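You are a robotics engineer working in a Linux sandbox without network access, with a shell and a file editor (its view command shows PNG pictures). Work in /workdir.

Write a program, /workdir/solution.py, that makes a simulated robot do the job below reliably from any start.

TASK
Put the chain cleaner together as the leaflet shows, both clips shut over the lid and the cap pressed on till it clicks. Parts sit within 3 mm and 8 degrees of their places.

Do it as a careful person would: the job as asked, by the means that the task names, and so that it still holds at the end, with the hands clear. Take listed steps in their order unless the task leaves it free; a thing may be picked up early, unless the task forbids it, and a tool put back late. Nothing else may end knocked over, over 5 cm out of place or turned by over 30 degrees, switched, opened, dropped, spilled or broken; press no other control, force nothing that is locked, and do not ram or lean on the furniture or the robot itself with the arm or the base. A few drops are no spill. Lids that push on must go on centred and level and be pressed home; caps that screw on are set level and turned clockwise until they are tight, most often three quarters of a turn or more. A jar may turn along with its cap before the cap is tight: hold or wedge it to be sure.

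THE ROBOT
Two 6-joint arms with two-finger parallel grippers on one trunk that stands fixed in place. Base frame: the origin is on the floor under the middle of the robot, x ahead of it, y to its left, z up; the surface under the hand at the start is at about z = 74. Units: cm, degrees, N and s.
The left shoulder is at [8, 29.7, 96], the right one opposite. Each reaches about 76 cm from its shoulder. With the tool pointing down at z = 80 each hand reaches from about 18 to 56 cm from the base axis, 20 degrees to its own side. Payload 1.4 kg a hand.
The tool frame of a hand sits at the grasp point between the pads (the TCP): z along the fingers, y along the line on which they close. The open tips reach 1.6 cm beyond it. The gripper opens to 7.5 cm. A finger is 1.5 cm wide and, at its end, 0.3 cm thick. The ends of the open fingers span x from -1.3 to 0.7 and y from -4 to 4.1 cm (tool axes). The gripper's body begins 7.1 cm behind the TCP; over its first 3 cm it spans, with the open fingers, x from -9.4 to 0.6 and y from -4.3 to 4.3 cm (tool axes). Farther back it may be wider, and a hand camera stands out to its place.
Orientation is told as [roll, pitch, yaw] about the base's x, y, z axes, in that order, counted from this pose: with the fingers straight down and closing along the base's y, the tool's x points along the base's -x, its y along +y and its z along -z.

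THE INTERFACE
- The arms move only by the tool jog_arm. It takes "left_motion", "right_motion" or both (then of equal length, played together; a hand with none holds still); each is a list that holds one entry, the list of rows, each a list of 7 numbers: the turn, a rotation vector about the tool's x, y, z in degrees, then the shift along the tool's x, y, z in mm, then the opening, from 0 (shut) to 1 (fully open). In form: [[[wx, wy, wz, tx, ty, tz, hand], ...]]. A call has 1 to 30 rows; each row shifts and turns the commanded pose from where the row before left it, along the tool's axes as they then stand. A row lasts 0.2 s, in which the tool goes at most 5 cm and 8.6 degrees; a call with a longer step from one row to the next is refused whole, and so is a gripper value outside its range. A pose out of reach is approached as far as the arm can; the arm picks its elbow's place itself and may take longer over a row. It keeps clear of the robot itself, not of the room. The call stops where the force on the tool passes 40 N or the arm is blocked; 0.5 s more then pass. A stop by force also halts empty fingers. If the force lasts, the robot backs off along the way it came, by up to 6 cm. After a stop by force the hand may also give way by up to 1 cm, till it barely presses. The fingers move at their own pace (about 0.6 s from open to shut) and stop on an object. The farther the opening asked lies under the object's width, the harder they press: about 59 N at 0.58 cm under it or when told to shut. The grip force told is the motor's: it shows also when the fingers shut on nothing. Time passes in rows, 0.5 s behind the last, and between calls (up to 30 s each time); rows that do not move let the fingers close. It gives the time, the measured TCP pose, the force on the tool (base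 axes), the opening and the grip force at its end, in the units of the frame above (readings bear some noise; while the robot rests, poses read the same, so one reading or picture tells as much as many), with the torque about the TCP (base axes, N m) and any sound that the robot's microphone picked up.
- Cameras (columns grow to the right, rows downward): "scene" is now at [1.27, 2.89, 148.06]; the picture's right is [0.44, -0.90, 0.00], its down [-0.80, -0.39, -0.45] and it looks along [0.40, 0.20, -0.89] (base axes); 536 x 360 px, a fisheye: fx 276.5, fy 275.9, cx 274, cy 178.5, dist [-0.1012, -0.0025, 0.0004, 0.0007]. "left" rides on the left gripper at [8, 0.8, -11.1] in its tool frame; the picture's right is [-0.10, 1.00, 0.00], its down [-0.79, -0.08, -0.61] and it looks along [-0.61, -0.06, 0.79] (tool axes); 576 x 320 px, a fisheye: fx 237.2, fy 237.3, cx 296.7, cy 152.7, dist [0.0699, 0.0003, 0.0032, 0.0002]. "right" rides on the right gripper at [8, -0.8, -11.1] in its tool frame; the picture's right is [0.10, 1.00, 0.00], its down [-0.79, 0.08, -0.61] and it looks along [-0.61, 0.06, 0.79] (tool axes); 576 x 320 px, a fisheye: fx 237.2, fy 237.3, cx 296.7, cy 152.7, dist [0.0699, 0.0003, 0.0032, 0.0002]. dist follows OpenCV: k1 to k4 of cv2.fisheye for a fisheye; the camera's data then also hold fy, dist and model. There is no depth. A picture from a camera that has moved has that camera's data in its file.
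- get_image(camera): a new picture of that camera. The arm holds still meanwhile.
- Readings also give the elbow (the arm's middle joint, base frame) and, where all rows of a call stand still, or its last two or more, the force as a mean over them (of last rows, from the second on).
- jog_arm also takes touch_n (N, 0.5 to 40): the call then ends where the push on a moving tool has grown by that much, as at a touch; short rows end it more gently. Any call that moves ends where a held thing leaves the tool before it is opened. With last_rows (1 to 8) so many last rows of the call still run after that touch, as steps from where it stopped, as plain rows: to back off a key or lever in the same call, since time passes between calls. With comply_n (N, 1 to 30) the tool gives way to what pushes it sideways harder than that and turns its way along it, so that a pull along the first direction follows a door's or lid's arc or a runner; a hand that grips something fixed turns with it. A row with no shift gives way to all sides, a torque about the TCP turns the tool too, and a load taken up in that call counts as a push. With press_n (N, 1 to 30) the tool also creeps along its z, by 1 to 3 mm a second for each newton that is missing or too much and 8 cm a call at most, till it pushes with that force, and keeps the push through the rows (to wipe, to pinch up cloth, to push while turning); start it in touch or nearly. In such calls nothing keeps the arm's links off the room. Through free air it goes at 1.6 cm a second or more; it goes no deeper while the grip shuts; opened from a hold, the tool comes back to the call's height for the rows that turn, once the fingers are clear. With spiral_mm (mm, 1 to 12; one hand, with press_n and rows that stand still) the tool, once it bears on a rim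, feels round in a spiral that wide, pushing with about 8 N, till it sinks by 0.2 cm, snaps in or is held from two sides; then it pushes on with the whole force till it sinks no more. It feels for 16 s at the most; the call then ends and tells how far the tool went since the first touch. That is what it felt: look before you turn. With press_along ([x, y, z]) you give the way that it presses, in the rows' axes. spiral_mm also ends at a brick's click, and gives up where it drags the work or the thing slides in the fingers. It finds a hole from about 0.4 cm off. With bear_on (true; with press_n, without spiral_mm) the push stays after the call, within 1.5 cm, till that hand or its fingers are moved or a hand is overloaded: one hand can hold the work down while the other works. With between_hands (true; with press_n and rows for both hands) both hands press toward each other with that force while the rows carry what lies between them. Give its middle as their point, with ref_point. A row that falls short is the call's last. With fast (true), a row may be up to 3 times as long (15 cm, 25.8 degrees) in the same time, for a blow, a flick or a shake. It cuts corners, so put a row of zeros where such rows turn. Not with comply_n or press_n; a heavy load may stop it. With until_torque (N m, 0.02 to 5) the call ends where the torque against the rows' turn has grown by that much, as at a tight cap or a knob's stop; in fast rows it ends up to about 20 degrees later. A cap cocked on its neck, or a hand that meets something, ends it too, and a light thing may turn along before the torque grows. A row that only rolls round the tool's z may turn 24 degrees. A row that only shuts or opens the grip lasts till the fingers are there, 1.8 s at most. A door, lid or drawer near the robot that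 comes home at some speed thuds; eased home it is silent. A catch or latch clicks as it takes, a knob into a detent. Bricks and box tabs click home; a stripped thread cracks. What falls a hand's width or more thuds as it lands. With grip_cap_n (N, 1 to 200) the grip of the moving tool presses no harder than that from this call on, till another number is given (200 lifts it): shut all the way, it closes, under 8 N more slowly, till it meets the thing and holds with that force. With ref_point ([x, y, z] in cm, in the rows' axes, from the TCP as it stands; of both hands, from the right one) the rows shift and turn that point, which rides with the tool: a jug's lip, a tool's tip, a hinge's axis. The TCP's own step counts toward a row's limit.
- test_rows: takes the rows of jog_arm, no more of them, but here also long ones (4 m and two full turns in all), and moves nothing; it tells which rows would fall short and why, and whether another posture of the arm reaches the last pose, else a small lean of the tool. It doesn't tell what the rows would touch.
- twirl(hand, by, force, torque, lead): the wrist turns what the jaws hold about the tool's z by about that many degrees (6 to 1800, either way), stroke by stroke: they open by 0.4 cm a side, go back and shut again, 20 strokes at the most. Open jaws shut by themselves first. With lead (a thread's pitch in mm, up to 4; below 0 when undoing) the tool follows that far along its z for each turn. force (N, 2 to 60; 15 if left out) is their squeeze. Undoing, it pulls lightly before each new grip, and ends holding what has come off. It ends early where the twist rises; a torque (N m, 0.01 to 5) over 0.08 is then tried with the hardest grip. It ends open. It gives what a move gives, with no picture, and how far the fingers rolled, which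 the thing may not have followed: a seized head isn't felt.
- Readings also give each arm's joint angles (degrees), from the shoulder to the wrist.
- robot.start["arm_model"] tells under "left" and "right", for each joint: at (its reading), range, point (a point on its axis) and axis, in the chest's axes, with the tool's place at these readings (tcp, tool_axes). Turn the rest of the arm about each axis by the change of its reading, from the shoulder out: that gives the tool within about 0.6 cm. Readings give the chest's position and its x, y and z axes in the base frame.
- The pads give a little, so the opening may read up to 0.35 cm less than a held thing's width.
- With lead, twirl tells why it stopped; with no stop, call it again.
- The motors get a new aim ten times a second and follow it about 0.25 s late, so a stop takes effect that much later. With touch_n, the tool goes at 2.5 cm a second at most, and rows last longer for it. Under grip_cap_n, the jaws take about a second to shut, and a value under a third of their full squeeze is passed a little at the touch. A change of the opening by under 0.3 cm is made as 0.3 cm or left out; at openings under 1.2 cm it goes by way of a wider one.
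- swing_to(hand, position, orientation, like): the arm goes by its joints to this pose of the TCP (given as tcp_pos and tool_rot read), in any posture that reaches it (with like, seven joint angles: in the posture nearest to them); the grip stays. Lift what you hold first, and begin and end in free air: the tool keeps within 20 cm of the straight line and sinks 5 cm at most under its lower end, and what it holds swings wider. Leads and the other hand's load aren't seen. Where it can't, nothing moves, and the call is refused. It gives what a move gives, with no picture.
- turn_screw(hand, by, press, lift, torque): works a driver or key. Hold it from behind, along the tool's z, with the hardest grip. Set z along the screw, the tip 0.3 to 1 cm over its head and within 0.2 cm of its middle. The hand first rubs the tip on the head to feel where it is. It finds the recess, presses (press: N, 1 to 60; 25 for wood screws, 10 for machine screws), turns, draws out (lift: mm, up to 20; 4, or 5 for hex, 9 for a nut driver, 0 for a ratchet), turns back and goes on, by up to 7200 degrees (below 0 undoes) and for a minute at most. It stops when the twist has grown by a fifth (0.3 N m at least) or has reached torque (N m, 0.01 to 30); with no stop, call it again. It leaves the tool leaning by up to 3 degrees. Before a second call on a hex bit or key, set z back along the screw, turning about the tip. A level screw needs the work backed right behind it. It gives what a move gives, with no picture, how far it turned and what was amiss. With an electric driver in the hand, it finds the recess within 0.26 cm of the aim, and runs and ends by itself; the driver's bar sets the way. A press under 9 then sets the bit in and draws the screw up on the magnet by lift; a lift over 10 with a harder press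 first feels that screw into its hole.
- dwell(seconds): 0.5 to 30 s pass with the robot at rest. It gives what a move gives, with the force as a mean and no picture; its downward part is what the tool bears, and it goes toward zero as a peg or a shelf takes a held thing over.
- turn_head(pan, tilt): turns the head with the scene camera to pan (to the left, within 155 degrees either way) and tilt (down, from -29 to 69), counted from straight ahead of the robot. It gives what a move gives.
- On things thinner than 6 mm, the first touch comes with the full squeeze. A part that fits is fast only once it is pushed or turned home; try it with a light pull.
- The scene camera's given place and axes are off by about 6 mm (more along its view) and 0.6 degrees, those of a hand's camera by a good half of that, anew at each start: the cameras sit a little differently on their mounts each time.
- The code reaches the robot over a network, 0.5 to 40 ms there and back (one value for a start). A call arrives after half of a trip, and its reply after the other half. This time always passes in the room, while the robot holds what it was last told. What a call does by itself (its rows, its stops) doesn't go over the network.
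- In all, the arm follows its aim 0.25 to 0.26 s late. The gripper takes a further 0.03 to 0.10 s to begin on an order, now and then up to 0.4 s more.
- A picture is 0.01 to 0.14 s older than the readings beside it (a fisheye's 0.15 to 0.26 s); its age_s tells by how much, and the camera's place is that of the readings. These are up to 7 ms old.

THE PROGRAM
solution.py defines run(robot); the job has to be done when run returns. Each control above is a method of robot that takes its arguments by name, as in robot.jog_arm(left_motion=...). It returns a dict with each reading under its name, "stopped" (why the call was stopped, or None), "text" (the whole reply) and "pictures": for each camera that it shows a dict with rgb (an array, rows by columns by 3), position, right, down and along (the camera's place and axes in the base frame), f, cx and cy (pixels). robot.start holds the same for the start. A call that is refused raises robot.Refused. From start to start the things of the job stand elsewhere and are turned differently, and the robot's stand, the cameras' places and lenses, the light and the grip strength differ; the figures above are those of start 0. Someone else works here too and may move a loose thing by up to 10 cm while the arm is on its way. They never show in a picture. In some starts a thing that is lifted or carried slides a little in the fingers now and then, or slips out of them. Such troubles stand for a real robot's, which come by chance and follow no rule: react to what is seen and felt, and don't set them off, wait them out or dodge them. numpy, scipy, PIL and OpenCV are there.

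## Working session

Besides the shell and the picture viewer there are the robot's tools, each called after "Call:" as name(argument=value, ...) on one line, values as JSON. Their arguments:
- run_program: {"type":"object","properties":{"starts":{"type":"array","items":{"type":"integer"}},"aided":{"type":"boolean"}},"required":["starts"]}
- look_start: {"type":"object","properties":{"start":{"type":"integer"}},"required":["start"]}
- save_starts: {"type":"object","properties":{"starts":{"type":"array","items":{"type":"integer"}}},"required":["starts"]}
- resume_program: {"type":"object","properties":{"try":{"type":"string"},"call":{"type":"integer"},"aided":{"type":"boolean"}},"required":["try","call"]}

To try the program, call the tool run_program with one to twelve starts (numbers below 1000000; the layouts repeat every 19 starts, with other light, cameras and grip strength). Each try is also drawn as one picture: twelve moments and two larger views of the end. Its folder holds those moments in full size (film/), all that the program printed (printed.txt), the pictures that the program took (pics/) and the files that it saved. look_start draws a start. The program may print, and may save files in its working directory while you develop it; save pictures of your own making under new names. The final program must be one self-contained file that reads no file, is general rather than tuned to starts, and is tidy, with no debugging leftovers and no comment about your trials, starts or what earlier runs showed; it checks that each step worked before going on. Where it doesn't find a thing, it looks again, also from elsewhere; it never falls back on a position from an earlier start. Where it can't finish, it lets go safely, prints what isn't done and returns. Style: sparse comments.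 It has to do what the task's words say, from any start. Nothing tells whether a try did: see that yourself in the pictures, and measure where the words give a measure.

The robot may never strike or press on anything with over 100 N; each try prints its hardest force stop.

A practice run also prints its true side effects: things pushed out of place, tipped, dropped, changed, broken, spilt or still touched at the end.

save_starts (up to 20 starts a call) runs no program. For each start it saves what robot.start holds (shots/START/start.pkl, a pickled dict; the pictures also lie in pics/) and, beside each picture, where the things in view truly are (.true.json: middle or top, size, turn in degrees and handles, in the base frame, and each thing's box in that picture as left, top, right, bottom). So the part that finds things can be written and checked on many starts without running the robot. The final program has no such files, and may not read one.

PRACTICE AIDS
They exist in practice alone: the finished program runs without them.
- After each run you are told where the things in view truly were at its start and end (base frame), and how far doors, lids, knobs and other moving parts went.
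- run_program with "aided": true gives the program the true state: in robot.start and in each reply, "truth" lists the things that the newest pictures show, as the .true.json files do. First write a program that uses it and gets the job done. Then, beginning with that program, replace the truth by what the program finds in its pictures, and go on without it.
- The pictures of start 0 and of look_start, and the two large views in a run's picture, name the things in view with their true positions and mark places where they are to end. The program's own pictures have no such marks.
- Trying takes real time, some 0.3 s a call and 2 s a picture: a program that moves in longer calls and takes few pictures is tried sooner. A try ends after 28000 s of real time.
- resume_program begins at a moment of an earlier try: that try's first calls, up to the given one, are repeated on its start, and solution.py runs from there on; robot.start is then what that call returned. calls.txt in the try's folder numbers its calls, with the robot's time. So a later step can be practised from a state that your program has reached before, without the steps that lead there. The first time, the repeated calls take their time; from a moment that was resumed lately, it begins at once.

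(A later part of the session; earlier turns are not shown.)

```bash
cd /workdir && cat src/i_find.py; cat build.sh; cat exp.py; cat exp_lid.py
```

```text
# ---------------------------------------------------------------- finding things

CELLS = np.moveaxis(np.mgrid[10:90.0, -50:70.0], 0, 2)
CELLS = np.dstack([CELLS, np.full(CELLS.shape[:2], TABLE)])


def in_reach(p):
    return (p[..., 0] > 17) & (p[..., 0] < 84) & (p[..., 1] > -38) & (p[..., 1] < 58)


class Finder:
    """Searches pictures for the things, and maps what else stands on the table."""

    def __init__(self, world):
        self.world = world
        self.bare = np.zeros(CELLS.shape[:2], bool)
        self.seen, self.paper, self.paint = (self.bare.copy() for _ in range(3))
        self.eye, self.room, self.glimpses = None, None, []

    def covered(self, eye, bodies):
        rays = (CELLS - eye).reshape(-1, 3)
        hidden = sum(np.isfinite(solid.hit(apply(inv(T), eye), rays @ T[:3, :3])) for _, solid, T, _ in bodies)
        return ndimage.binary_dilation(hidden.reshape(self.bare.shape) > 0, np.ones((3, 3)), 2)

    def map(self, picture):
        camera = self.world.camera(picture)[0]
        uv = picture.project(apply(inv(camera), CELLS))
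        free = picture.shows(uv, 6) & (unit(CELLS - camera[:3, 3])[..., 2] < -0.5)
        free &= ~self.covered(camera[:3, 3], self.world.bodies())
        self.bare |= free & (sample(picture.likeness("table"), uv) > 0.5)
        self.paint |= free & (sample(picture.likeness("paint"), uv) > 0.5)
        if picture.camera == "scene":
            self.eye = camera[:3, 3]
            self.seen |= free
            self.paper |= free & (sample(picture.likeness("paper"), uv) > 0.5)
        self.build()

    def explain(self, name):
        self.seen &= ~self.covered(self.eye, [b for b in self.world.bodies() if b[0] == name])
        self.build()

    def block(self, points):
        """Marks the table under some points as taken."""
        near = np.linalg.norm(CELLS[:, :, None, :2] - points[::3, :2], axis=3).min(2) < 1.5
        self.seen, self.bare = self.seen | near, self.bare & ~near
        self.build()

    def past_front_edge(self):
        """The cells on the table or behind it. Before it the head camera sees the floor."""
        cells = np.argwhere(ndimage.binary_opening(self.bare))
        if len(cells) < 100:
            return np.ones_like(self.bare)
        outline = cv2.convexHull(np.int32(np.r_[cells, cells + 9 * (cells + CELLS[0, 0, :2] - self.eye[:2])][:, ::-1]))
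        return cv2.fillConvexPoly(np.zeros(self.bare.shape, np.uint8), outline, 1) > 0

    def build(self):
        """Large white patches are upright sheets, painted ones may be stands; the other clutter counts as low."""
        clutter = ndimage.binary_opening(self.seen & ~self.bare, np.ones((2, 2)))
        standing = clutter & self.past_front_edge()
        sheets = ndimage.label(ndimage.binary_closing(self.paper & ~self.bare, iterations=3) & standing)[0]
        large = np.bincount(sheets.ravel())[sheets] * (sheets > 0) > 130
        tall = ndimage.binary_dilation(ndimage.binary_fill_holes(large), iterations=3, mask=clutter)
        stands = ndimage.binary_dilation(ndimage.binary_opening(self.paint & standing, np.ones((2, 2))), iterations=2)
        self.room = [ndimage.distance_transform_edt(~m) - ndimage.distance_transform_edt(m) if m.any() else np.full(m.shape, 99)
                     for m in (clutter, stands, tall)]

    def clearance(self, p):
        """Distance of points from the clutter."""
        at = (p[:, :2] - CELLS[0, 0, :2])[:, ::-1]
        low, stands, tall = (sample(np.float32(room), at) for room in self.room)
        z = p[:, 2] - TABLE
        return np.min([np.maximum(low, z - 4.2), np.maximum(stands, z - 17), np.maximum(tall + 0.15 * z, z - 28)], 0)

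    def blind_spots(self):
        """Places all over the table, beginning with those where most is unexplained."""
        table = ndimage.binary_closing(self.bare, iterations=5) & in_reach(CELLS)
        doubt, spots = ndimage.gaussian_filter(np.float32(table & ~self.bare), 3) + 1e-3 * table, []
        while doubt.max() > 5e-4 and len(spots) < 10:
            spots.append(CELLS[np.unravel_index(doubt.argmax(), doubt.shape)])
            doubt[np.linalg.norm(CELLS - spots[-1], axis=2) < 14] = 0
        return spots

    def seeds(self, picture, camera, thing, rest, others):
        """Places on the table where a patch of the thing's colour lies."""
        solid = thing.solids[0][0]
        centre = apply(rest, solid.centre)
        uv = np.moveaxis(np.mgrid[:picture.size[1], :picture.size[0]][::-1], 0, 2)[::2, ::2]
        spots = on_plane(camera, picture.ray(uv), TABLE + centre[2])
        usable = in_reach(spots) & picture.shows(uv)
        if picture.camera in HANDS:
            usable = usable * np.clip(2 - np.linalg.norm(spots - camera[:3, 3], axis=2) / 27, 0, 1)
        if not usable.any():
            return []
        size = min(solid.radius, 0.4 * solid.radius + 0.6) * picture.focal[0] / (camera[2, 3] - TABLE) / 1.3
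        like = np.max([picture.likeness(s.colour) for s, _ in self.world.assembly(thing.name) if s.radius >= solid.radius], 0)
        wood = picture.likeness("wood")
        response = cv2.GaussianBlur(like, (0, 0), 0.5 * size) * cv2.GaussianBlur(wood, (0, 0), 2 * size + 1)
        response = response[::2, ::2] * usable
        peaks = (response == ndimage.maximum_filter(response, 2 * int(0.6 * size + 1) + 1)) & (response > 0.05)
        spots = spots[peaks][np.argsort(-response[peaks])]
        for _, other, T, _ in others:
            spots = spots[~(other.hit(apply(inv(T), camera[:3, 3]), (spots - camera[:3, 3]) @ T[:3, :3]) < 1.1)]
        return spots[:6]

    def rate(self, picture, camera, thing, T, others, window):
        """Score of a pose on the table, and the pose slid to where it fits best."""
        mine = [(None, solid, T @ local, None) for solid, local in self.world.assembly(thing.name)]
        centre = apply(T, mine[0][1].centre)
        scale = picture.focal[0] / np.linalg.norm(centre - camera[:3, 3])
        score, offset, share = self.world.match(picture, camera, mine, others, window * scale, on_wood=True)
        moved = on_plane(camera, picture.ray(picture.project(apply(inv(camera), centre)) + offset), centre[2])
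        return score * min(1.0, 0.3 + share), shift(*(moved - centre)) @ T

    def settle(self, picture, camera, thing, T, others, period):
        """The best few turns and shifts of a pose on the table, with their scores."""
        def turned(T, angle, window):
            centre = apply(T, thing.solids[0][0].centre)
            return self.rate(picture, camera, thing, shift(*centre) @ turn(z=angle) @ shift(*-centre) @ T, others, window)

        tries = [turned(T, a, 0.4 + 0.5 * thing.solids[0][0].radius) for a in np.arange(0, max(min(period, 180), 1), 22.5)]
        scores = np.array([score for score, _ in tries])
        peaks = (scores >= np.maximum(np.roll(scores, 1), np.roll(scores, -1))) & (scores > max(0.2, 0.88 * scores.max()))
        out = []
        for i in np.flatnonzero(peaks)[:3]:
            for flip in (0, 180) if period == 360 else (0,):
                best = turned(tries[i][1], flip, 1.0)
                for angle in (10, 5, 2.5) if period else ():
                    best = max([best] + [turned(best[1], a, 0.5) for a in (-angle, angle)], key=lambda t: t[0])
                out.append(best)
        return out

    def search(self, picture, name):
        """Poses on the table at which the picture may show the thing, best first."""
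        thing, camera = self.world.things[name], self.world.camera(picture)[0]
        others = [b for b in self.world.bodies() if b[0] != name and self.world.root(b[0]) != name]
        solid, out = thing.solids[0][0], []
        for fallen, rest in enumerate(thing.rests):
            found, period = [], 180 if fallen else PERIOD.get(thing.kind, 180)
            for spot in self.seeds(picture, camera, thing, rest, others):
                if all(np.linalg.norm(spot - apply(T, solid.centre)) > 0.8 * solid.radius for _, T in found):
                    found += self.settle(picture, camera, thing, shift(*spot[:2], TABLE) @ rest, others, period)
            out += found
        return sorted(out, key=lambda t: -t[0])

    def identify(self, picture, name):
        """Takes the thing into the world if a hand's picture shows it beyond doubt."""
        world, thing = self.world, self.world.things[name]
        before, fits = (world.x.copy(), world.P.copy(), thing.parent, thing.T), []
        found = self.search(picture, name)[:4 * len(thing.rests)]
        for score, T in found:
            reverse = PERIOD.get(thing.kind) == 360 and T[:3, 0] @ found[0][1][:3, 0] < -0.9
            if (found[0][0] if reverse else score) > 0.42 and np.linalg.norm(T[:3, 3] - picture.given[:3, 3]) < 46:
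                world.put(name, None, T, np.zeros(6))
                world.loosen(name, spread(2, 2, 0.01, 0.1, 0.1, 6), pose(T[:3, :3].T))
                if name == "paddle":
                    world.turn_blades(picture)
                x, P, share = world.fit(picture, [name], slide=False)
                others = [b for b in world.bodies(x) if b[0] != name and world.root(b[0]) != name]
                quality = (share[name] or 0) + self.rate(picture, world.camera(picture, x)[0], thing, world.frame(name, x)[0], others, 0)[0]
                say("      identify", name, T[:2, 3], round(yaw_of(T)), round(score, 2), round(quality, 2), "" if T[2, 2] > 0.9 else T[2, :3])  #D
                fits.append((quality, T, x, P))
                world.things["paddle"].shape(MODELS["paddle"])
        world.x, world.P, thing.parent, thing.T = before
        if not fits:
            return False
        quality, T, x, P = max(fits, key=lambda fit: fit[0])
        rivals = [fit[0] for fit in fits if PERIOD.get(thing.kind) == 360 and fit[1][:3, 0] @ T[:3, 0] < 0]
        least = 1.15 if name == "paddle" and T[2, 2] > 0.9 else 1.2 if name == "tub" else 1.3
        expected = thing.last is not None and np.linalg.norm(T[:2, 3] - thing.last[:2]) < 14
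        least -= min(0.4, 0.08 + 0.12 * thing.sought) if expected else min(0.24, 0.08 * thing.sought)
        too_far = np.linalg.norm(T[:3, 3] - picture.given[:3, 3]) - 24 - 1.7 * thing.solids[0][0].radius
        if quality < max([least + 0.1 * np.clip(too_far, 0, 3.2)] + [rival + 0.08 for rival in rivals]):
            self.glimpses += [(name, T[:3, 3])] * bool(quality > least)
            return False
        thing.parent, thing.T = None, T
        world.accept(x, P)
        self.explain(name)
        return True
#!/bin/bash
cd /workdir; cat src/[a-y]_*.py > core.py
if [ "$1" = final ]; then cat core.py src/z_run.py | grep -v '#D$' > solution.py; else cat core.py dev.py ${1:-exp.py} > solution.py; fi
python3 -m py_compile solution.py
def verdict(job):
    job.rig.turn_head(28, 60); job.rig.look('scene'); tr = true_things(job.rig.robot.truth)
    if 'tub' not in tr: return say('VERDICT no truth')
    u = tr['tub']; R = turn(z=-u[1])[:3, :3]; bad = []
    for n in SEATS:
        place = SEATS[n].place if n != 'cap' else SEATS['lid'].place @ SEATS['cap'].place
        want = apply(place, np.array(_MID.get(KINDS[n], (0, 0, 0.))))
        c = [(10 * (R @ (t[0] - u[0]) + _MID["tub"] - want), t[2]) for k, t in tr.items() if KINDS[k] == KINDS[n]]
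        bad.append(f'{n} {min(c, key=lambda e: np.linalg.norm(e[0]))}' if c else n + ' unseen')
    say('VERDICT', u, *bad)
def run(robot):
    job=begin(robot); t0=_time.process_time(); w0=_time.time()
    try:
        left_over, reason = job.assemble()
        job.attempt(job.withdraw, tries=3)
        say('ALL DONE' if not left_over else f'NOT DONE {left_over} {reason}')
        verdict(job)
    except Exception: say(_tb.format_exc())
    say('cpu',round(_time.process_time()-t0),'wall',round(_time.time()-w0),'calls',job.rig.robot.n)
    save()
def run(robot):
    job=begin(robot); t0=_time.process_time(); w0=_time.time()
    try:
        job.attempt(job.prepare, tries=3)
        job.attempt(job.fit, "sponge"); job.done.append("sponge")
        job.set_up_tub("lid");  job.attempt(job.fetch, "lid")
        seat=SEATS["lid"]
        job.travel("left", shift(z=2.5) @ job.holding("lid", *seat.above[0]))
        job.unsettle("lid", 0.3); job.unsettle("tub", 0.3); job.check_grip("left", "lid", "tub"); job.watch("lid")
        for k in range(4):
            say("STEP round",k)
            job.hook_lid()
            if k<3:
                before=job.world.pose("left")
                job.rig.line("left",[shift(z=1.8)@before]); job.rig.look("right")
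                if true_things(job.rig.robot.truth)["tub"][0][2]>76.7:
                    say("STUCK"); job.rig.line("left",[before]); break
                job.unsettle("tub"); job.check_work("lid"); job.start_afresh("lid")
        job.lower("lid")
        job.let_go("left", "lid", 0.45); job.world.put("lid", seat.base, seat.place, np.zeros(6)); job.lift("left", 4)
        say(job.sits("lid"))
    except Exception: say(_tb.format_exc())
    say('cpu',round(_time.process_time()-t0),'wall',round(_time.time()-w0),'calls',job.rig.robot.n)
    save()
```

```bash
cd /workdir && sed -n 1,260p src/m_job.py
```

```text
# ---------------------------------------------------------------- the job

class Seat:
    """A part's place, how far above it the part meets a rim, and the play that it has there."""

    def __init__(self, place, entry, play, turns, top, base="tub", tip=(0, 0, 0), span=(0, 0), floor=0.0, ceiling=np.inf,
                 dip=0.45, sunk=0.17, above=((0.2, 0, 0.5),), lead=(0, 0), sight=(0, 1, 0), limits=(0.27, 6)):
        self.place, self.entry, self.play, self.base = shift(*place), entry, np.array(play), base
        self.tolerance = spread(*0.75 * self.play, 0.12, *turns)
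        self.tip = shift(*tip)  # the point that goes in first
        self.ends = np.array([(*span, 0)]) * [[1], [-1]]  # from there to both ends that must sink in
        self.floor, self.ceiling = floor, ceiling  # the fingertips end between these heights
        self.top = top  # where to press on the part
        self.above = above  # the way down to the opening
        self.lead = np.array([*lead, 0])  # where to aim first
        self.dip, self.sunk, self.sight, self.limits = dip, sunk, sight, limits

    def chance(self, errors, soft):
        x, y, yaw = np.abs(np.moveaxis(errors, -1, 0))
        return sigmoid((self.play[0] - x) / soft) * sigmoid((self.play[1] - y - yaw * self.ends[0, 0]) / soft)


def wheel_seat(x):
    return Seat((x, 0, 4.1), 0.97, (0.12, 0.05), (1.2, 8, 1.5), (0, 0, 1.6), span=(0, 1.5), floor=4.9, sunk=0.31, limits=(0.3, 10))


SEATS = {
    "magnet": Seat((*CUP, 0.35), 1.05, (0.055, 0.055), (2, 2, 10), (0, 0, 2.2), ceiling=1.95,
                   above=((0, -0.6, 2), (0, -0.5, 0.6), (0.2, 0, 0.5)), limits=(0.5, 14)),
    "sponge": Seat((6.11, 0, 0.35), 3.25, (0.11, 0.12), (1.2, 1.2, 1.5), (0, 0, 5.35), floor=5.25,
                   above=((-0.25, 0, 1.8), (-0.25, 0, 0.5))),
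    "brush 1": wheel_seat(NOTCHES[0]),
    "paddle": wheel_seat(NOTCHES[1]),
    "brush 2": wheel_seat(NOTCHES[2]),
    "handle": Seat((SLOT - 0.04, -6.72, 0.2), 2.42, (0.05, 0.06), (1.5, 1.5, 2), (0, 2.3, 2.1), tip=(0, 4.3, 0), dip=0.3,
                   above=((0, -0.6, 1.5), (0, -0.6, 0.6), (0.2, -0.05, 0.5)), lead=(0.04, 0.05), sight=(-0.75, 0.65, 0), limits=(0.3, 6)),
    "lid": Seat((0, 0, 4.25), 0.55, (0.2, 0.1), (1.2, 0.7, 0.7), (-1.5, 0, 2.8), span=(7.5, 0),
                above=((3.5, 0, 1.5), (-0.6, 0.2, 1.5, 6, 18, 1.2), (-0.6, 0.2, 0.5, 6, 18, 1.2)), limits=(0.3, 3)),
    "cap": Seat((0, 0, 3.05), 0.62, (0.055, 0.055), (1.5, 1.5, 15), (0, 0, 1.26), base="lid", dip=0.35, limits=(0.35, 8)),
}
HEEL = shift(-7.5, 2.2)  # the corner of the lid that goes on first
CLIP_STROKE = ((65, 45), (50, 38), (35, 28), (22, 15), (12, 0))  # the clip's angle and the hand's lean
HEAD_VIEWS = ((35, 55), (-18, 55), (10, 55))
GAP = 0.25
SLIM = 1.5


class Job(Hands):
    def __init__(self, robot):
        super().__init__(robot)
        self.site, self.done = None, []

    def unknown(self):
        return [name for name, thing in self.things.items() if thing.T is None]

    def scan(self, views=HEAD_VIEWS):
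        """Maps the table with the head camera. Gives, for each missing thing, places where it may be."""
        hints = []
        for hand in HANDS:
            self.park(hand)
        for pan, tilt in views:
            self.rig.turn_head(pan, tilt)
            picture = self.rig.look("scene")
            self.finder.map(picture)
            for name in self.unknown():
                hints += [(score, name, T[:3, 3]) for score, T in self.finder.search(picture, name) if score > 0.3]
        return [hint[1:] for hint in sorted(hints, key=lambda h: (h[1] != "tub", -h[0]))]

    def inspect(self, point):
        """Looks at a place from near by, and takes in whatever missing thing shows there."""
        views = []
        for hand in HANDS:
            busy = [self.planner.claim(other(hand))] if self.held(other(hand)) else []
            cost, q = self.planner.view(hand, point[None], lambda d: 1.5 * (1 + d[2]), keep_clear=busy)
            views.append((cost + 4 * bool(self.held(hand)), q, hand))
        _, q, hand = min(views, key=lambda v: v[0])
        if q is None:
            return
        self.travel(hand, q, None if self.held(hand) else OPEN)
        self.see(hand, *[name for name, thing in self.things.items() if thing.T is not None and thing.parent is None])
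        for name in self.unknown():
            self.finder.identify(self.picture, name)
        self.finder.map(self.picture)

    def search(self, *wanted):
        """Looks till the wanted things are known: where they were, where the head camera hints, then everywhere."""
        def visit(places):
            looked, glimpses = [], self.finder.glimpses
            while (glimpses or places) and set(wanted) & set(self.unknown()):
                name, point = (glimpses or places).pop(0)
                if name in self.unknown() and all(np.linalg.norm(point - p) > 5 for p in looked):
                    looked.append(point)
                    self.inspect(np.r_[point[:2], TABLE + 1.5])

        around = [(0, 0, 0)] + [apply(turn(z=a), np.array([7, 0, 0])) for a in self.planner.random.uniform(0, 120) + np.arange(0, 360, 120)]
        visit([(name, self.things[name].last + step) for name in wanted if self.things[name].last is not None for step in around])
        for thorough in (False, True):
            missing = [name for name in wanted if name in self.unknown()]
            if missing:
                visit([hint for hint in self.scan() if hint[0] in missing])
            if missing and thorough:
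                spots = self.finder.blind_spots()
                visit([(name, point) for point in spots for name in missing])

    def prepare(self):
        for hand in HANDS:
            self.rig.follow(hand, self.rig.joint_path(hand, [PARK]), OPEN)
            if hand not in self.world.calibrated:
                self.rig.look(hand)
        for name, point in self.scan():
            if name in self.unknown() and name == "tub":
                self.inspect(point)
        self.search(*KINDS)

    def seek(self, *names):
        """Looks for some things, and for whatever else has gone from its place, so that nothing is set on it."""
        lost = [n for n in self.unknown() if n in names or self.things[n].last is not None and not self.things[n].sought]
        self.search(*lost)
        for name in lost:
            self.things[name].sought += 1

    def need(self, name):
        self.seek(name)
        if name in self.unknown():
            raise Failed(f"the {name} was not found")

    def move(self, name, aside=False):
        """Carries a thing to a better place. Where it is hemmed in, its neighbour is set aside instead."""
        _, pick, goal = self.planner.transfer(name, self.goals(name)[aside:], name != "tub")
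        if pick is None:
            if self.things[name].parent is None:
                self.planner.stubborn[name] += 1
                neighbours = self.planner.near(apply(self.world.pose(name), self.world.cloud(name)), 2.5, name)
                if neighbours and not aside and self.planner.stubborn[name] % 2:
                    self.move(neighbours[0], aside=True)
                self.lose(name)
            raise Failed(f"the {name} is out of reach")
        say("  move", name, pick.hand, round(pick.cost, 1), goal[:2, 3], round(yaw_of(goal)))  #D
        self.take(name, pick)
        self.put_down(pick.hand, name, goal)

    def misplaced(self, coming=None):
        """Chooses the site for the work, where the left hand works well and the right one can watch.
        Gives the things to be moved for it."""
        self.need("tub")
        tub, site = self.world.pose("tub"), self.planner.work_pose()
        patience = np.inf if "handle" in self.done else 6 if self.done else 3
        if self.things["tub"].parent is None and self.planner.site_cost(tub) < self.planner.site_cost(site) + patience:
            self.site = tub
            return [name for name in self.planner.in_the_way(tub) if name != coming and self.planner.stubborn[name] < 2]
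        self.site = site
        return self.planner.in_the_way(site) + ["tub"]

    def goals(self, name):
        return [(0, self.site)] * (name == "tub") + self.planner.spots(name, self.site)

    def set_up_tub(self, coming):
        for _ in range(8):
            names = self.misplaced(coming)
            if not names:
                return
            self.move(names[0])
        raise Failed("the tub could not be set up")

    def fetch(self, name):
        for hop in range(4):
            self.need(name)
            picks = self.planner.picks(name, "left", True)
            if picks and picks[0].cost < 2.5 + 2 * hop:
                return self.take(name, picks[0])
            self.move(name)
        raise Failed(f"the {name} could not be taken")

    def holding(self, name, x, y, z, pitch=0, roll=0, yaw=0):
        """The left hand's pose that has the part so far from its mouth. The lid may lean on its heel."""
        lean = HEEL @ turn(z=yaw) @ turn(y=-pitch) @ turn(x=-roll) @ inv(HEEL)
        return self.mouth(name) @ shift(x, y, z) @ lean @ inv(self.things[name].T @ SEATS[name].tip)

    def watch(self, name):
        """Sets the right hand's camera to see a part's place from the front, out of the left hand's way."""
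        seat, planner, width = SEATS[name], self.planner, self.rig.arms["left"].width + 1
        poses = [self.holding(name, *at) for at in ((0, 0, 0), (0, 0, -seat.entry), (0, 0, 3.5), *seat.above)]
        joints = [q for q in (self.rig.solve("left", T) for T in poses) if q is not None] + [self.rig.joints("left")]
        claims, palm = [planner.claim("left", q, width) for q in joints], [(None, MODELS["palm"][0], poses[0], None)]
        length = 1 + seat.ends[0, 0]
        points = apply(self.mouth(name), box(-length, length, -0.3 * length, 0.3 * length, -2, 2))
        front, own = self.world.pose("tub")[:3, :3] @ seat.sight, unit(points.mean(0) - apply(poses[0], np.array(LENS)))
        for extra in (0, 1.5, 3.5):
            _, q = planner.view("right", points, lambda d: 4 * (d @ own) ** 2 + (1 - d @ front), SLIM,
                                [(centres, radii + extra) for centres, radii in claims], palm, aside=38)
            if q is not None:
                self.travel("right", q, SLIM)
                if self.rig.hindrance("left", joints, width) != "arm":
                    return self.unsettle_arm("right")
        raise Failed("the right hand finds no place to watch from")

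    def check_work(self, name, hands=HANDS):
        """Updates the part and the tub, and makes sure that both are there."""
        work, there = [name, "tub"] + ["lid"] * (name == "cap"), []
        for hand in hands:
            covered = name == "lid" and np.linalg.norm(self.offset(name)[0][:2]) < 2
            there.append(self.check_grip(hand, *work[:1 if covered else None]) if self.held(hand) == name else self.see(hand, *work))
        if all(not seen.get("tub") and not seen.get("lid") for seen in there):
            if not self.finder.identify(self.picture, "tub"):
                self.lose("tub")
            raise Moved("the tub is not where it was")
        return [seen[name] for seen in there]

    def mouth(self, name):
        seat = SEATS[name]
        return self.world.pose(seat.base) @ shift(z=seat.entry) @ seat.place @ seat.tip

    def offset(self, name):
        """The part's error from its mouth in x, y and yaw, and the height of its higher end."""
        T = inv(self.mouth(name)) @ self.world.pose(name) @ SEATS[name].tip
        return np.r_[T[:2, 3], np.radians(yaw_of(T))], apply(T, SEATS[name].ends)[:, 2].max()

    def approach(self, name):
        above = SEATS[name].above
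        for points in (above[:1], above[1:]):
            if points:
                self.check_work(name)
                self.rig.line("left", [self.holding(name, *point) for point in points])

    def start_afresh(self, name):
        """Goes back up, and doubts what the pictures have told so far."""
        way = [(0, 0, 1.5), SEATS[name].above[0]] if name == "lid" else SEATS[name].above[::-1]
        self.rig.line("left", [self.holding(name, *point) for point in way])
        for moved in (name, "tub"):
            self.unsettle(moved)
        for hand in HANDS:
            self.unsettle_arm(hand)

    def engage(self, name):
        """Sets the part down on its opening by the shoulder alone, hop after hop, till it sinks in.
        Each miss tells where the opening is not."""
        rig, thing, seat = self.rig, self.things[name], SEATS[name]
        guesses = self.planner.random.standard_t(4, (3000, 3)) * (0.05, 0.05, 0.001 * seat.ends[0, 0]) + seat.lead
        belief, rim = np.ones(len(guesses)), 0.0

        def swung(height):
            return rig.joints("left") + np.eye(6)[1] * (height - self.offset(name)[1]) / down[2]

        for hop in range(24):
            if hop % 8 == 0:
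                if hop:
                    self.start_afresh(name)
                self.approach(name)
                belief, rim = belief ** 0.6, 0.0
            down = rig.arms["left"].kin.jacobian(rig.joints("left"), self.mouth(name)[:3, 3])[:3, 1]
            aim = guesses[(seat.chance(guesses[:500, None] - guesses, 0.02) @ belief).argmax()] if hop else seat.lead
            for _ in range(1 if hop % 8 else 2):
                if hop % 2 == 0:
                    self.check_work(name)
                goal = shift(*down * GAP / down[2]) @ self.mouth(name) @ pose(rot((0, 0, aim[2])), (*aim[:2], rim))
                if np.abs(self.miss("left", thing.T @ seat.tip, goal, seat.tolerance, False)[0][3:5]).max() > 3.5:
                    say("    ASKEW")  #D
                    self.approach(name)
```

```bash
cd /workdir && sed -n 260,540p src/m_job.py; cat src/z_run.py
```

```text
                    self.approach(name)
                error = self.steer("left", thing.T @ seat.tip, goal, seat.tolerance, arc=True)
                if self.offset(name)[1] > rim + GAP + 0.9:
                    raise Failed(f"something is in the way of the {name}")
            if (error * seat.tolerance)[:2].max() > 0.2:
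                say("    WIDE", error)  #D
                continue
            inside = rig.tool_at("left", swung(rim - 0.12))
            deeper = shift(*-0.08 * unit(down[:2]), -seat.dip) @ inside
            rig.follow("left", [swung(rim - 0.12)] * 3 + rig.straight("left", [inside, deeper], 0.15), free=False)
            landed, height = self.offset(name)
            say("    HOP", name, hop, self.steered, 10 * aim * (1, 1, 5.7), 10 * landed * (1, 1, 5.7), round(10 * height, 1))  #D
            self.unsettle("tub", 0.15)
            if height < rim - seat.sunk:
                self.unsettle("tub")
                self.unsettle(name, 0.5)
                self.check_work(name)
                say("    IN?", round(10 * self.offset(name)[1], 1))  #D
                if self.offset(name)[1] < rim - seat.sunk:
                    return
            landed[:2] -= (down @ self.mouth(name)[:3, :2]) / down[2] * min(0, height - rim)
            belief *= 1 - 0.8 * seat.chance(landed - guesses, 0.012)
            rim += 0.5 * np.clip(self.offset(name)[1] - rim, -0.05, 0.15)
            rig.follow("left", [swung(rim + GAP + 0.1)])
        raise Failed(f"the {name} does not go in")

    def hook_lid(self):
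        """Hooks the leaning lid over a corner of the tub. While it swings level, it draws the tub along,
        first lengthways and then sideways, and so lines it up."""
        lid = self.things["lid"]

        def hover(*point):
            self.steer("left", lid.T @ HEEL, self.holding("lid", *point) @ lid.T @ HEEL, SEATS["lid"].tolerance, tries=4)
            self.tell("HOVER")  #D

        def draw(points, x, y):
            self.rig.line("left", [self.holding("lid", *point) for point in points], step=0.11, free=False)
            self.things["tub"].T = self.things["tub"].T @ shift(x, y)
            self.unsettle("tub", 0.8)
            self.check_work("lid", ["right"])
            self.tell("DRAWN")  #D

        for _ in range(5):
            self.approach("lid")
            for z in (0.2, -0.4):
                self.check_work("lid", ["right"])
                self.rig.line("left", [self.holding("lid", -0.6, 0.2, z, 6, 18, 1.2)], step=0.2, free=False)
                hover(-0.6, 0.2, z, 6, 18, 1.2)
            draw([(0.2, 0.2, -0.4, 6, 18, 1.2), (0.3, 0.2, -0.4, 2, 18, 1.2), (0.6, 0.2, -0.4, 0, 18, 1.2)], 0.55, 0)
            draw([(0.2, -0.2, -0.4, 0, 18), (0.2, -0.45, -0.4, 0, 7), (0.2, -0.8, -0.42, 0, 2), (0.2, -0.85, -0.45)], 0.15, -0.8)
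            if self.offset("lid")[1] > -0.3 and np.abs(self.offset("lid")[0][:2]).max() < 0.3:
                draw([(0, 0, -0.75)], 0, 0)
            self.check_work("lid")
            self.tell("LEVEL")  #D
            if self.offset("lid")[1] < -0.17:
                return
            self.start_afresh("lid")
        raise Failed("the lid does not go on")

    def tell(self, label):  #D
        T = inv(self.mouth("lid")) @ self.world.pose("lid")  #D
        say("    " + label, self.steered, "heel", 10 * ((T @ HEEL)[:3, 3] - HEEL[:3, 3]), "rot", np.degrees(rotvec(T[:3, :3])), "high", round(10 * self.offset("lid")[1], 1), self.rig.reply["left_ft_force"])  #D

    def lower(self, name):
        """Leads an engaged part down to its seat. Gives False if it proves to stand on the rim after all."""
        world, seat, before = self.world, SEATS[name], np.inf
        for push in range(8):
            height = self.offset(name)[1]
            tips = (inv(world.pose(seat.base)) @ world.pose("left") @ shift(z=1.6))[2, 3]
            left = np.clip(height + seat.entry, tips - seat.ceiling, tips - seat.floor)
            say("    DOWN", push, round(height + seat.entry, 2), round(tips - seat.floor, 2), self.rig.reply["left_ft_force"])  #D
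            stalled = before - left < 0.04
            if left < 0.14 or stalled and left < (0.32 if push < 4 else max(0.4, seat.entry / 2)):
                return True
            if push and left > 1 and height > -0.45:
                return False
            step = min(left + 0.1 + 0.12 * push, max(1.0, left / 2), tips - seat.floor)
            way = [(0, 0, height - step)]
            if push > 2 and stalled and left > 0.4:  # caught on a ledge
                x, y = -0.07 * unit(self.offset(name)[0][:2])
                way = [(x, y, height + 0.2), (x, y, height - step)]
            self.rig.line("left", [self.holding(name, *point) for point in way], step=0.3, free=False)
            self.unsettle("tub")
            self.unsettle(name, 0.3)
            self.check_work(name)
            before = left
        raise Failed(f"the {name} jams")

    def insert(self, name):
        """Brings the held part into its place and lets it go."""
        seat = SEATS[name]
        checkpoint(self, "insert")  #D
        self.travel("left", shift(z=2.5) @ self.holding(name, *seat.above[0]))
        self.unsettle(name, 0.3)
        self.unsettle("tub", 0.3)
        self.check_grip("left", name, "tub")
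        self.watch(name)
        for _ in range(3):
            if name == "lid":
                self.hook_lid()
            else:
                self.engage(name)
            if self.lower(name):
                break
            self.start_afresh(name)
        else:
            raise Failed(f"the {name} stays on the rim")
        self.let_go("left", name, 0.45)
        self.world.put(name, seat.base, seat.place, np.zeros(6))
        self.lift("left", 4)

    def sits(self, name, slack=1.0):
        """Looks at a part that was let go, and tells whether it is in its place."""
        seat = SEATS[name]
        self.unsettle("tub", 0.5)
        self.unsettle(name)
        if True not in self.check_work(name):
            self.lose(name)
            raise Failed(f"the {name} is not in its place")
        T, axis = inv(seat.place) @ self.things[name].T, 1 if self.things[name].kind in (*REST, "handle") else 2
        errors = np.maximum(apply(T @ seat.tip - seat.tip, seat.ends), (-np.inf, -np.inf, -0.1))
        distance, angle = np.linalg.norm(errors, axis=1).max(), np.degrees(np.arccos(min(1, T[axis, axis])))
        say("    SEATED", name, 10 * (T @ seat.tip - seat.tip)[:3, 3], round(angle, 1), round(10 * distance, 1))  #D
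        return distance < slack * seat.limits[0] and angle < seat.limits[1]

    def second_look(self, name):
        point, depth, _, yaws, _ = GRIPS[KINDS[name]][0]
        self.need("tub")
        self.travel("left", shift(z=5) @ self.world.pose("tub") @ SEATS[name].place @ grasp(point, depth, yaws[0], 0), OPEN)
        return self.sits(name)

    def press(self, name, forces, aside=0.0):
        """Presses on a fitted part with the shut fingers, harder and harder till it clicks."""
        rig, world, tips, yaw = self.rig, self.world, shift(z=1.6), GRIPS[KINDS[name]][0][3][0]

        def goal(up):
            point = apply(world.pose(name), np.array(SEATS[name].top) + (0, aside, 0))
            return shift(*point + (0, 0, up)) @ turn(z=yaw_of(world.pose("tub")) + yaw) @ pose(DOWN)

        self.travel("left", goal(3) @ inv(tips), 0)
        rig.line("left", [goal(0.7) @ inv(tips)])
        self.check_work(name)
        self.steer("left", tips, goal(0.4), spread(0.12, 0.12, 0.2, 2, 2, 5), arc=True)
        rig.line("left", [goal(-0.1) @ inv(tips)], free=False)
        for force in forces:
            rig.bear_down("left", force, tips[:3, 3])
            say("    PRESS", force, rig.reply["left_ft_force"], 10 * (inv(goal(0)) @ world.pose("left") @ tips)[:3, 3], rig.heard)  #D
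            if self.clicked():
                break
        rig.bear_down("left", 0, tips[:3, 3])
        self.lift("left", 3)

    def clicked(self):
        return "snap" in self.rig.heard or "click" in self.rig.heard

    def fit(self, name):
        if self.things[name].parent == "tub" and self.second_look(name):
            return
        if self.held("left") != name:
            self.set_up_tub(name)
            self.fetch(name)
        self.rig.heard = ""
        self.insert(name)
        placed = self.sits(name)
        if name == "cap":
            if placed:
                self.press(name, (8, 14, 20, 26, 31))
                placed = self.clicked()
        elif (name == "lid" or not placed) and np.linalg.norm((self.things[name].T - SEATS[name].place)[:2, 3]) < 0.5:
            self.press(name, (20,) if name == "lid" else (6,))
            placed = self.sits(name, 1.45 if KINDS[name] in REST else 1)  # a seated wheel is half hidden
        if not placed:
            raise Failed(f"the {name} does not sit right")

    def shut_clip(self, side):
        """Swings a clip up with one finger of the leaning hand, then squeezes it home."""
        rig, world, finger = self.rig, self.world, shift(0, side * OPEN / 2, 1.1)
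        width = 3.3 + (3.3 if world.clips[-side] < 5 else 2.48)

        def lip(angle, lean, out=0.0, back=0.0):
            point, slant = apply(clip_pose(side, angle), np.array([0, 0.6, 2.26])), turn(x=-side * lean) @ turn(y=-pitch * lean)
            return world.pose("tub") @ shift(1.3, *point[1:]) @ slant @ pose(DOWN) @ shift(0, side * out, -back)

        self.need("tub")
        self.park("right")
        if world.clips[side] < 80:
            rig.heard = ""
            self.press("lid", (22,), 1.3 * side)
        rooms = {}
        for pitch in (0, 0.2, 0.4, 0.6):  # tilting the hand as well draws the wrist away from what stands behind
            joints = [rig.solve("left", lip(*at) @ inv(finger), 5) for at in ((80, 48, 0.5), (80, 48, 0.7, 4), *CLIP_STROKE)]
            room = 0 if joints[0] is None else self.planner.room(*self.planner.balls("left", joints[0], OPEN), [])
            rooms[pitch] = min(0.5, room) - pitch - 10 * sum(q is None for q in joints)
        pitch = max(rooms, key=rooms.get)
        say("    pitch", rooms)  #D
        self.travel("left", lip(80, 48, 0.7, 4) @ inv(finger), OPEN)
        for back in (1.5, 0):
            self.check_work("lid", ["left"])
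            rig.line("left", [lip(80, 48, 0.5, back) @ inv(finger)])
        self.check_work("lid", ["left"])
        self.steer("left", finger, lip(80, 48, 0.3), spread(0.25, 0.2, 0.2, 3, 3, 3), tries=4)
        rig.line("left", [lip(*at) @ inv(finger) for at in CLIP_STROKE], step=0.4, free=False)
        world.set_clips({side: 14})
        self.unsettle("tub", 0.5)
        self.see("left", "tub", "lid")
        rig.line("left", [world.pose("tub") @ grasp((1.1, side * (3.3 - width / 2), 5.45), 0.5, 0, 0)], free=False)
        rig.heard = ""
        for force in (15, 25, 36, 48):
            rig.grip("left", 0, force)
            reached = rig.arms["left"].width
            say("    CLIP", side, force, reached, rig.reply["left_grasp_force"], rig.heard)  #D
            if self.clicked() or reached < width:
                break
        rig.grip("left", OPEN)
        self.lift("left", 4)
        self.unsettle("tub")
        if not self.clicked() and abs(reached - width + 0.1) > 0.15:
            raise Failed("a clip does not shut")
        world.set_clips({side: 0})
        self.check_work("lid", ["left"])

    def recover(self, keep=None, stuck=False):
        """Frees the hands and puts down what they hold, except for a part to be kept for another try."""
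        for hand in HANDS:
            self.rig.reset_command(hand)
        self.separate()
        for hand in HANDS:
            name = self.held(hand)
            if name and self.rig.arms[hand].width < 0.6:
                self.lose(name)
            if self.world.pose(hand)[2, 3] < TABLE + 11:
                if not self.held(hand) and self.rig.arms[hand].opening == 0:
                    self.rig.grip(hand, self.rig.arms[hand].width + 1)
                self.lift(hand, 4)
        for hand in sorted(HANDS, key=lambda h: -self.world.pose(h)[2, 3]) if stuck else ():
            with suppress(Failed):
                self.park(hand)
        for hand in filter(self.held, HANDS):
            name = self.held(hand)
            self.seek()
            if "tub" in self.unknown() or self.misplaced() or (hand, name) != ("left", keep):
                self.put_down(hand, name, self.planner.set_down(name, self.goals(name)))

    def attempt(self, step, *arguments, tries=9):
        keep, reasons = None, []
        for n in range(tries):
            try:
                if n:
                    self.recover(keep, stuck=reasons[-1] in reasons[:-1])
                say("STEP", step.__name__, arguments, n)  #D
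                checkpoint(self)  #D
                return step(*arguments)
            except Failed as reason:
                say("  FAILED", reason)  #D
                checkpoint(self, "failed")  #D
                reasons.append(str(reason))
                keep = arguments[0] if isinstance(reason, Moved) and step == self.fit else None
                if n == tries - 1:
                    raise

    def withdraw(self):
        self.recover()
        for hand in HANDS:
            self.park(hand)

    def assemble(self):
        """Does the steps in the leaflet's order. Gives those that are not done, and why."""
        steps = {name: (self.fit, name) for name in SEATS if name != "cap"}
        steps.update({"back clip": (self.shut_clip, 1), "front clip": (self.shut_clip, -1), "cap": (self.fit, "cap")})
        try:
            self.attempt(self.prepare, tries=3)
            for name, step in steps.items():
                self.attempt(*step)
                self.done.append(name)
        except Failed as reason:
            return [name for name in steps if name not in self.done], reason
        return [], None


def run(robot):
    job = Job(robot)
    left_over, reason = job.assemble()
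    try:
        job.attempt(job.withdraw, tries=3)
    except Failed as problem:
        print(f"The hands could not be cleared: {problem}.")
    if left_over:
        print(f"Not done: {', '.join(left_over)} ({reason}).")
```

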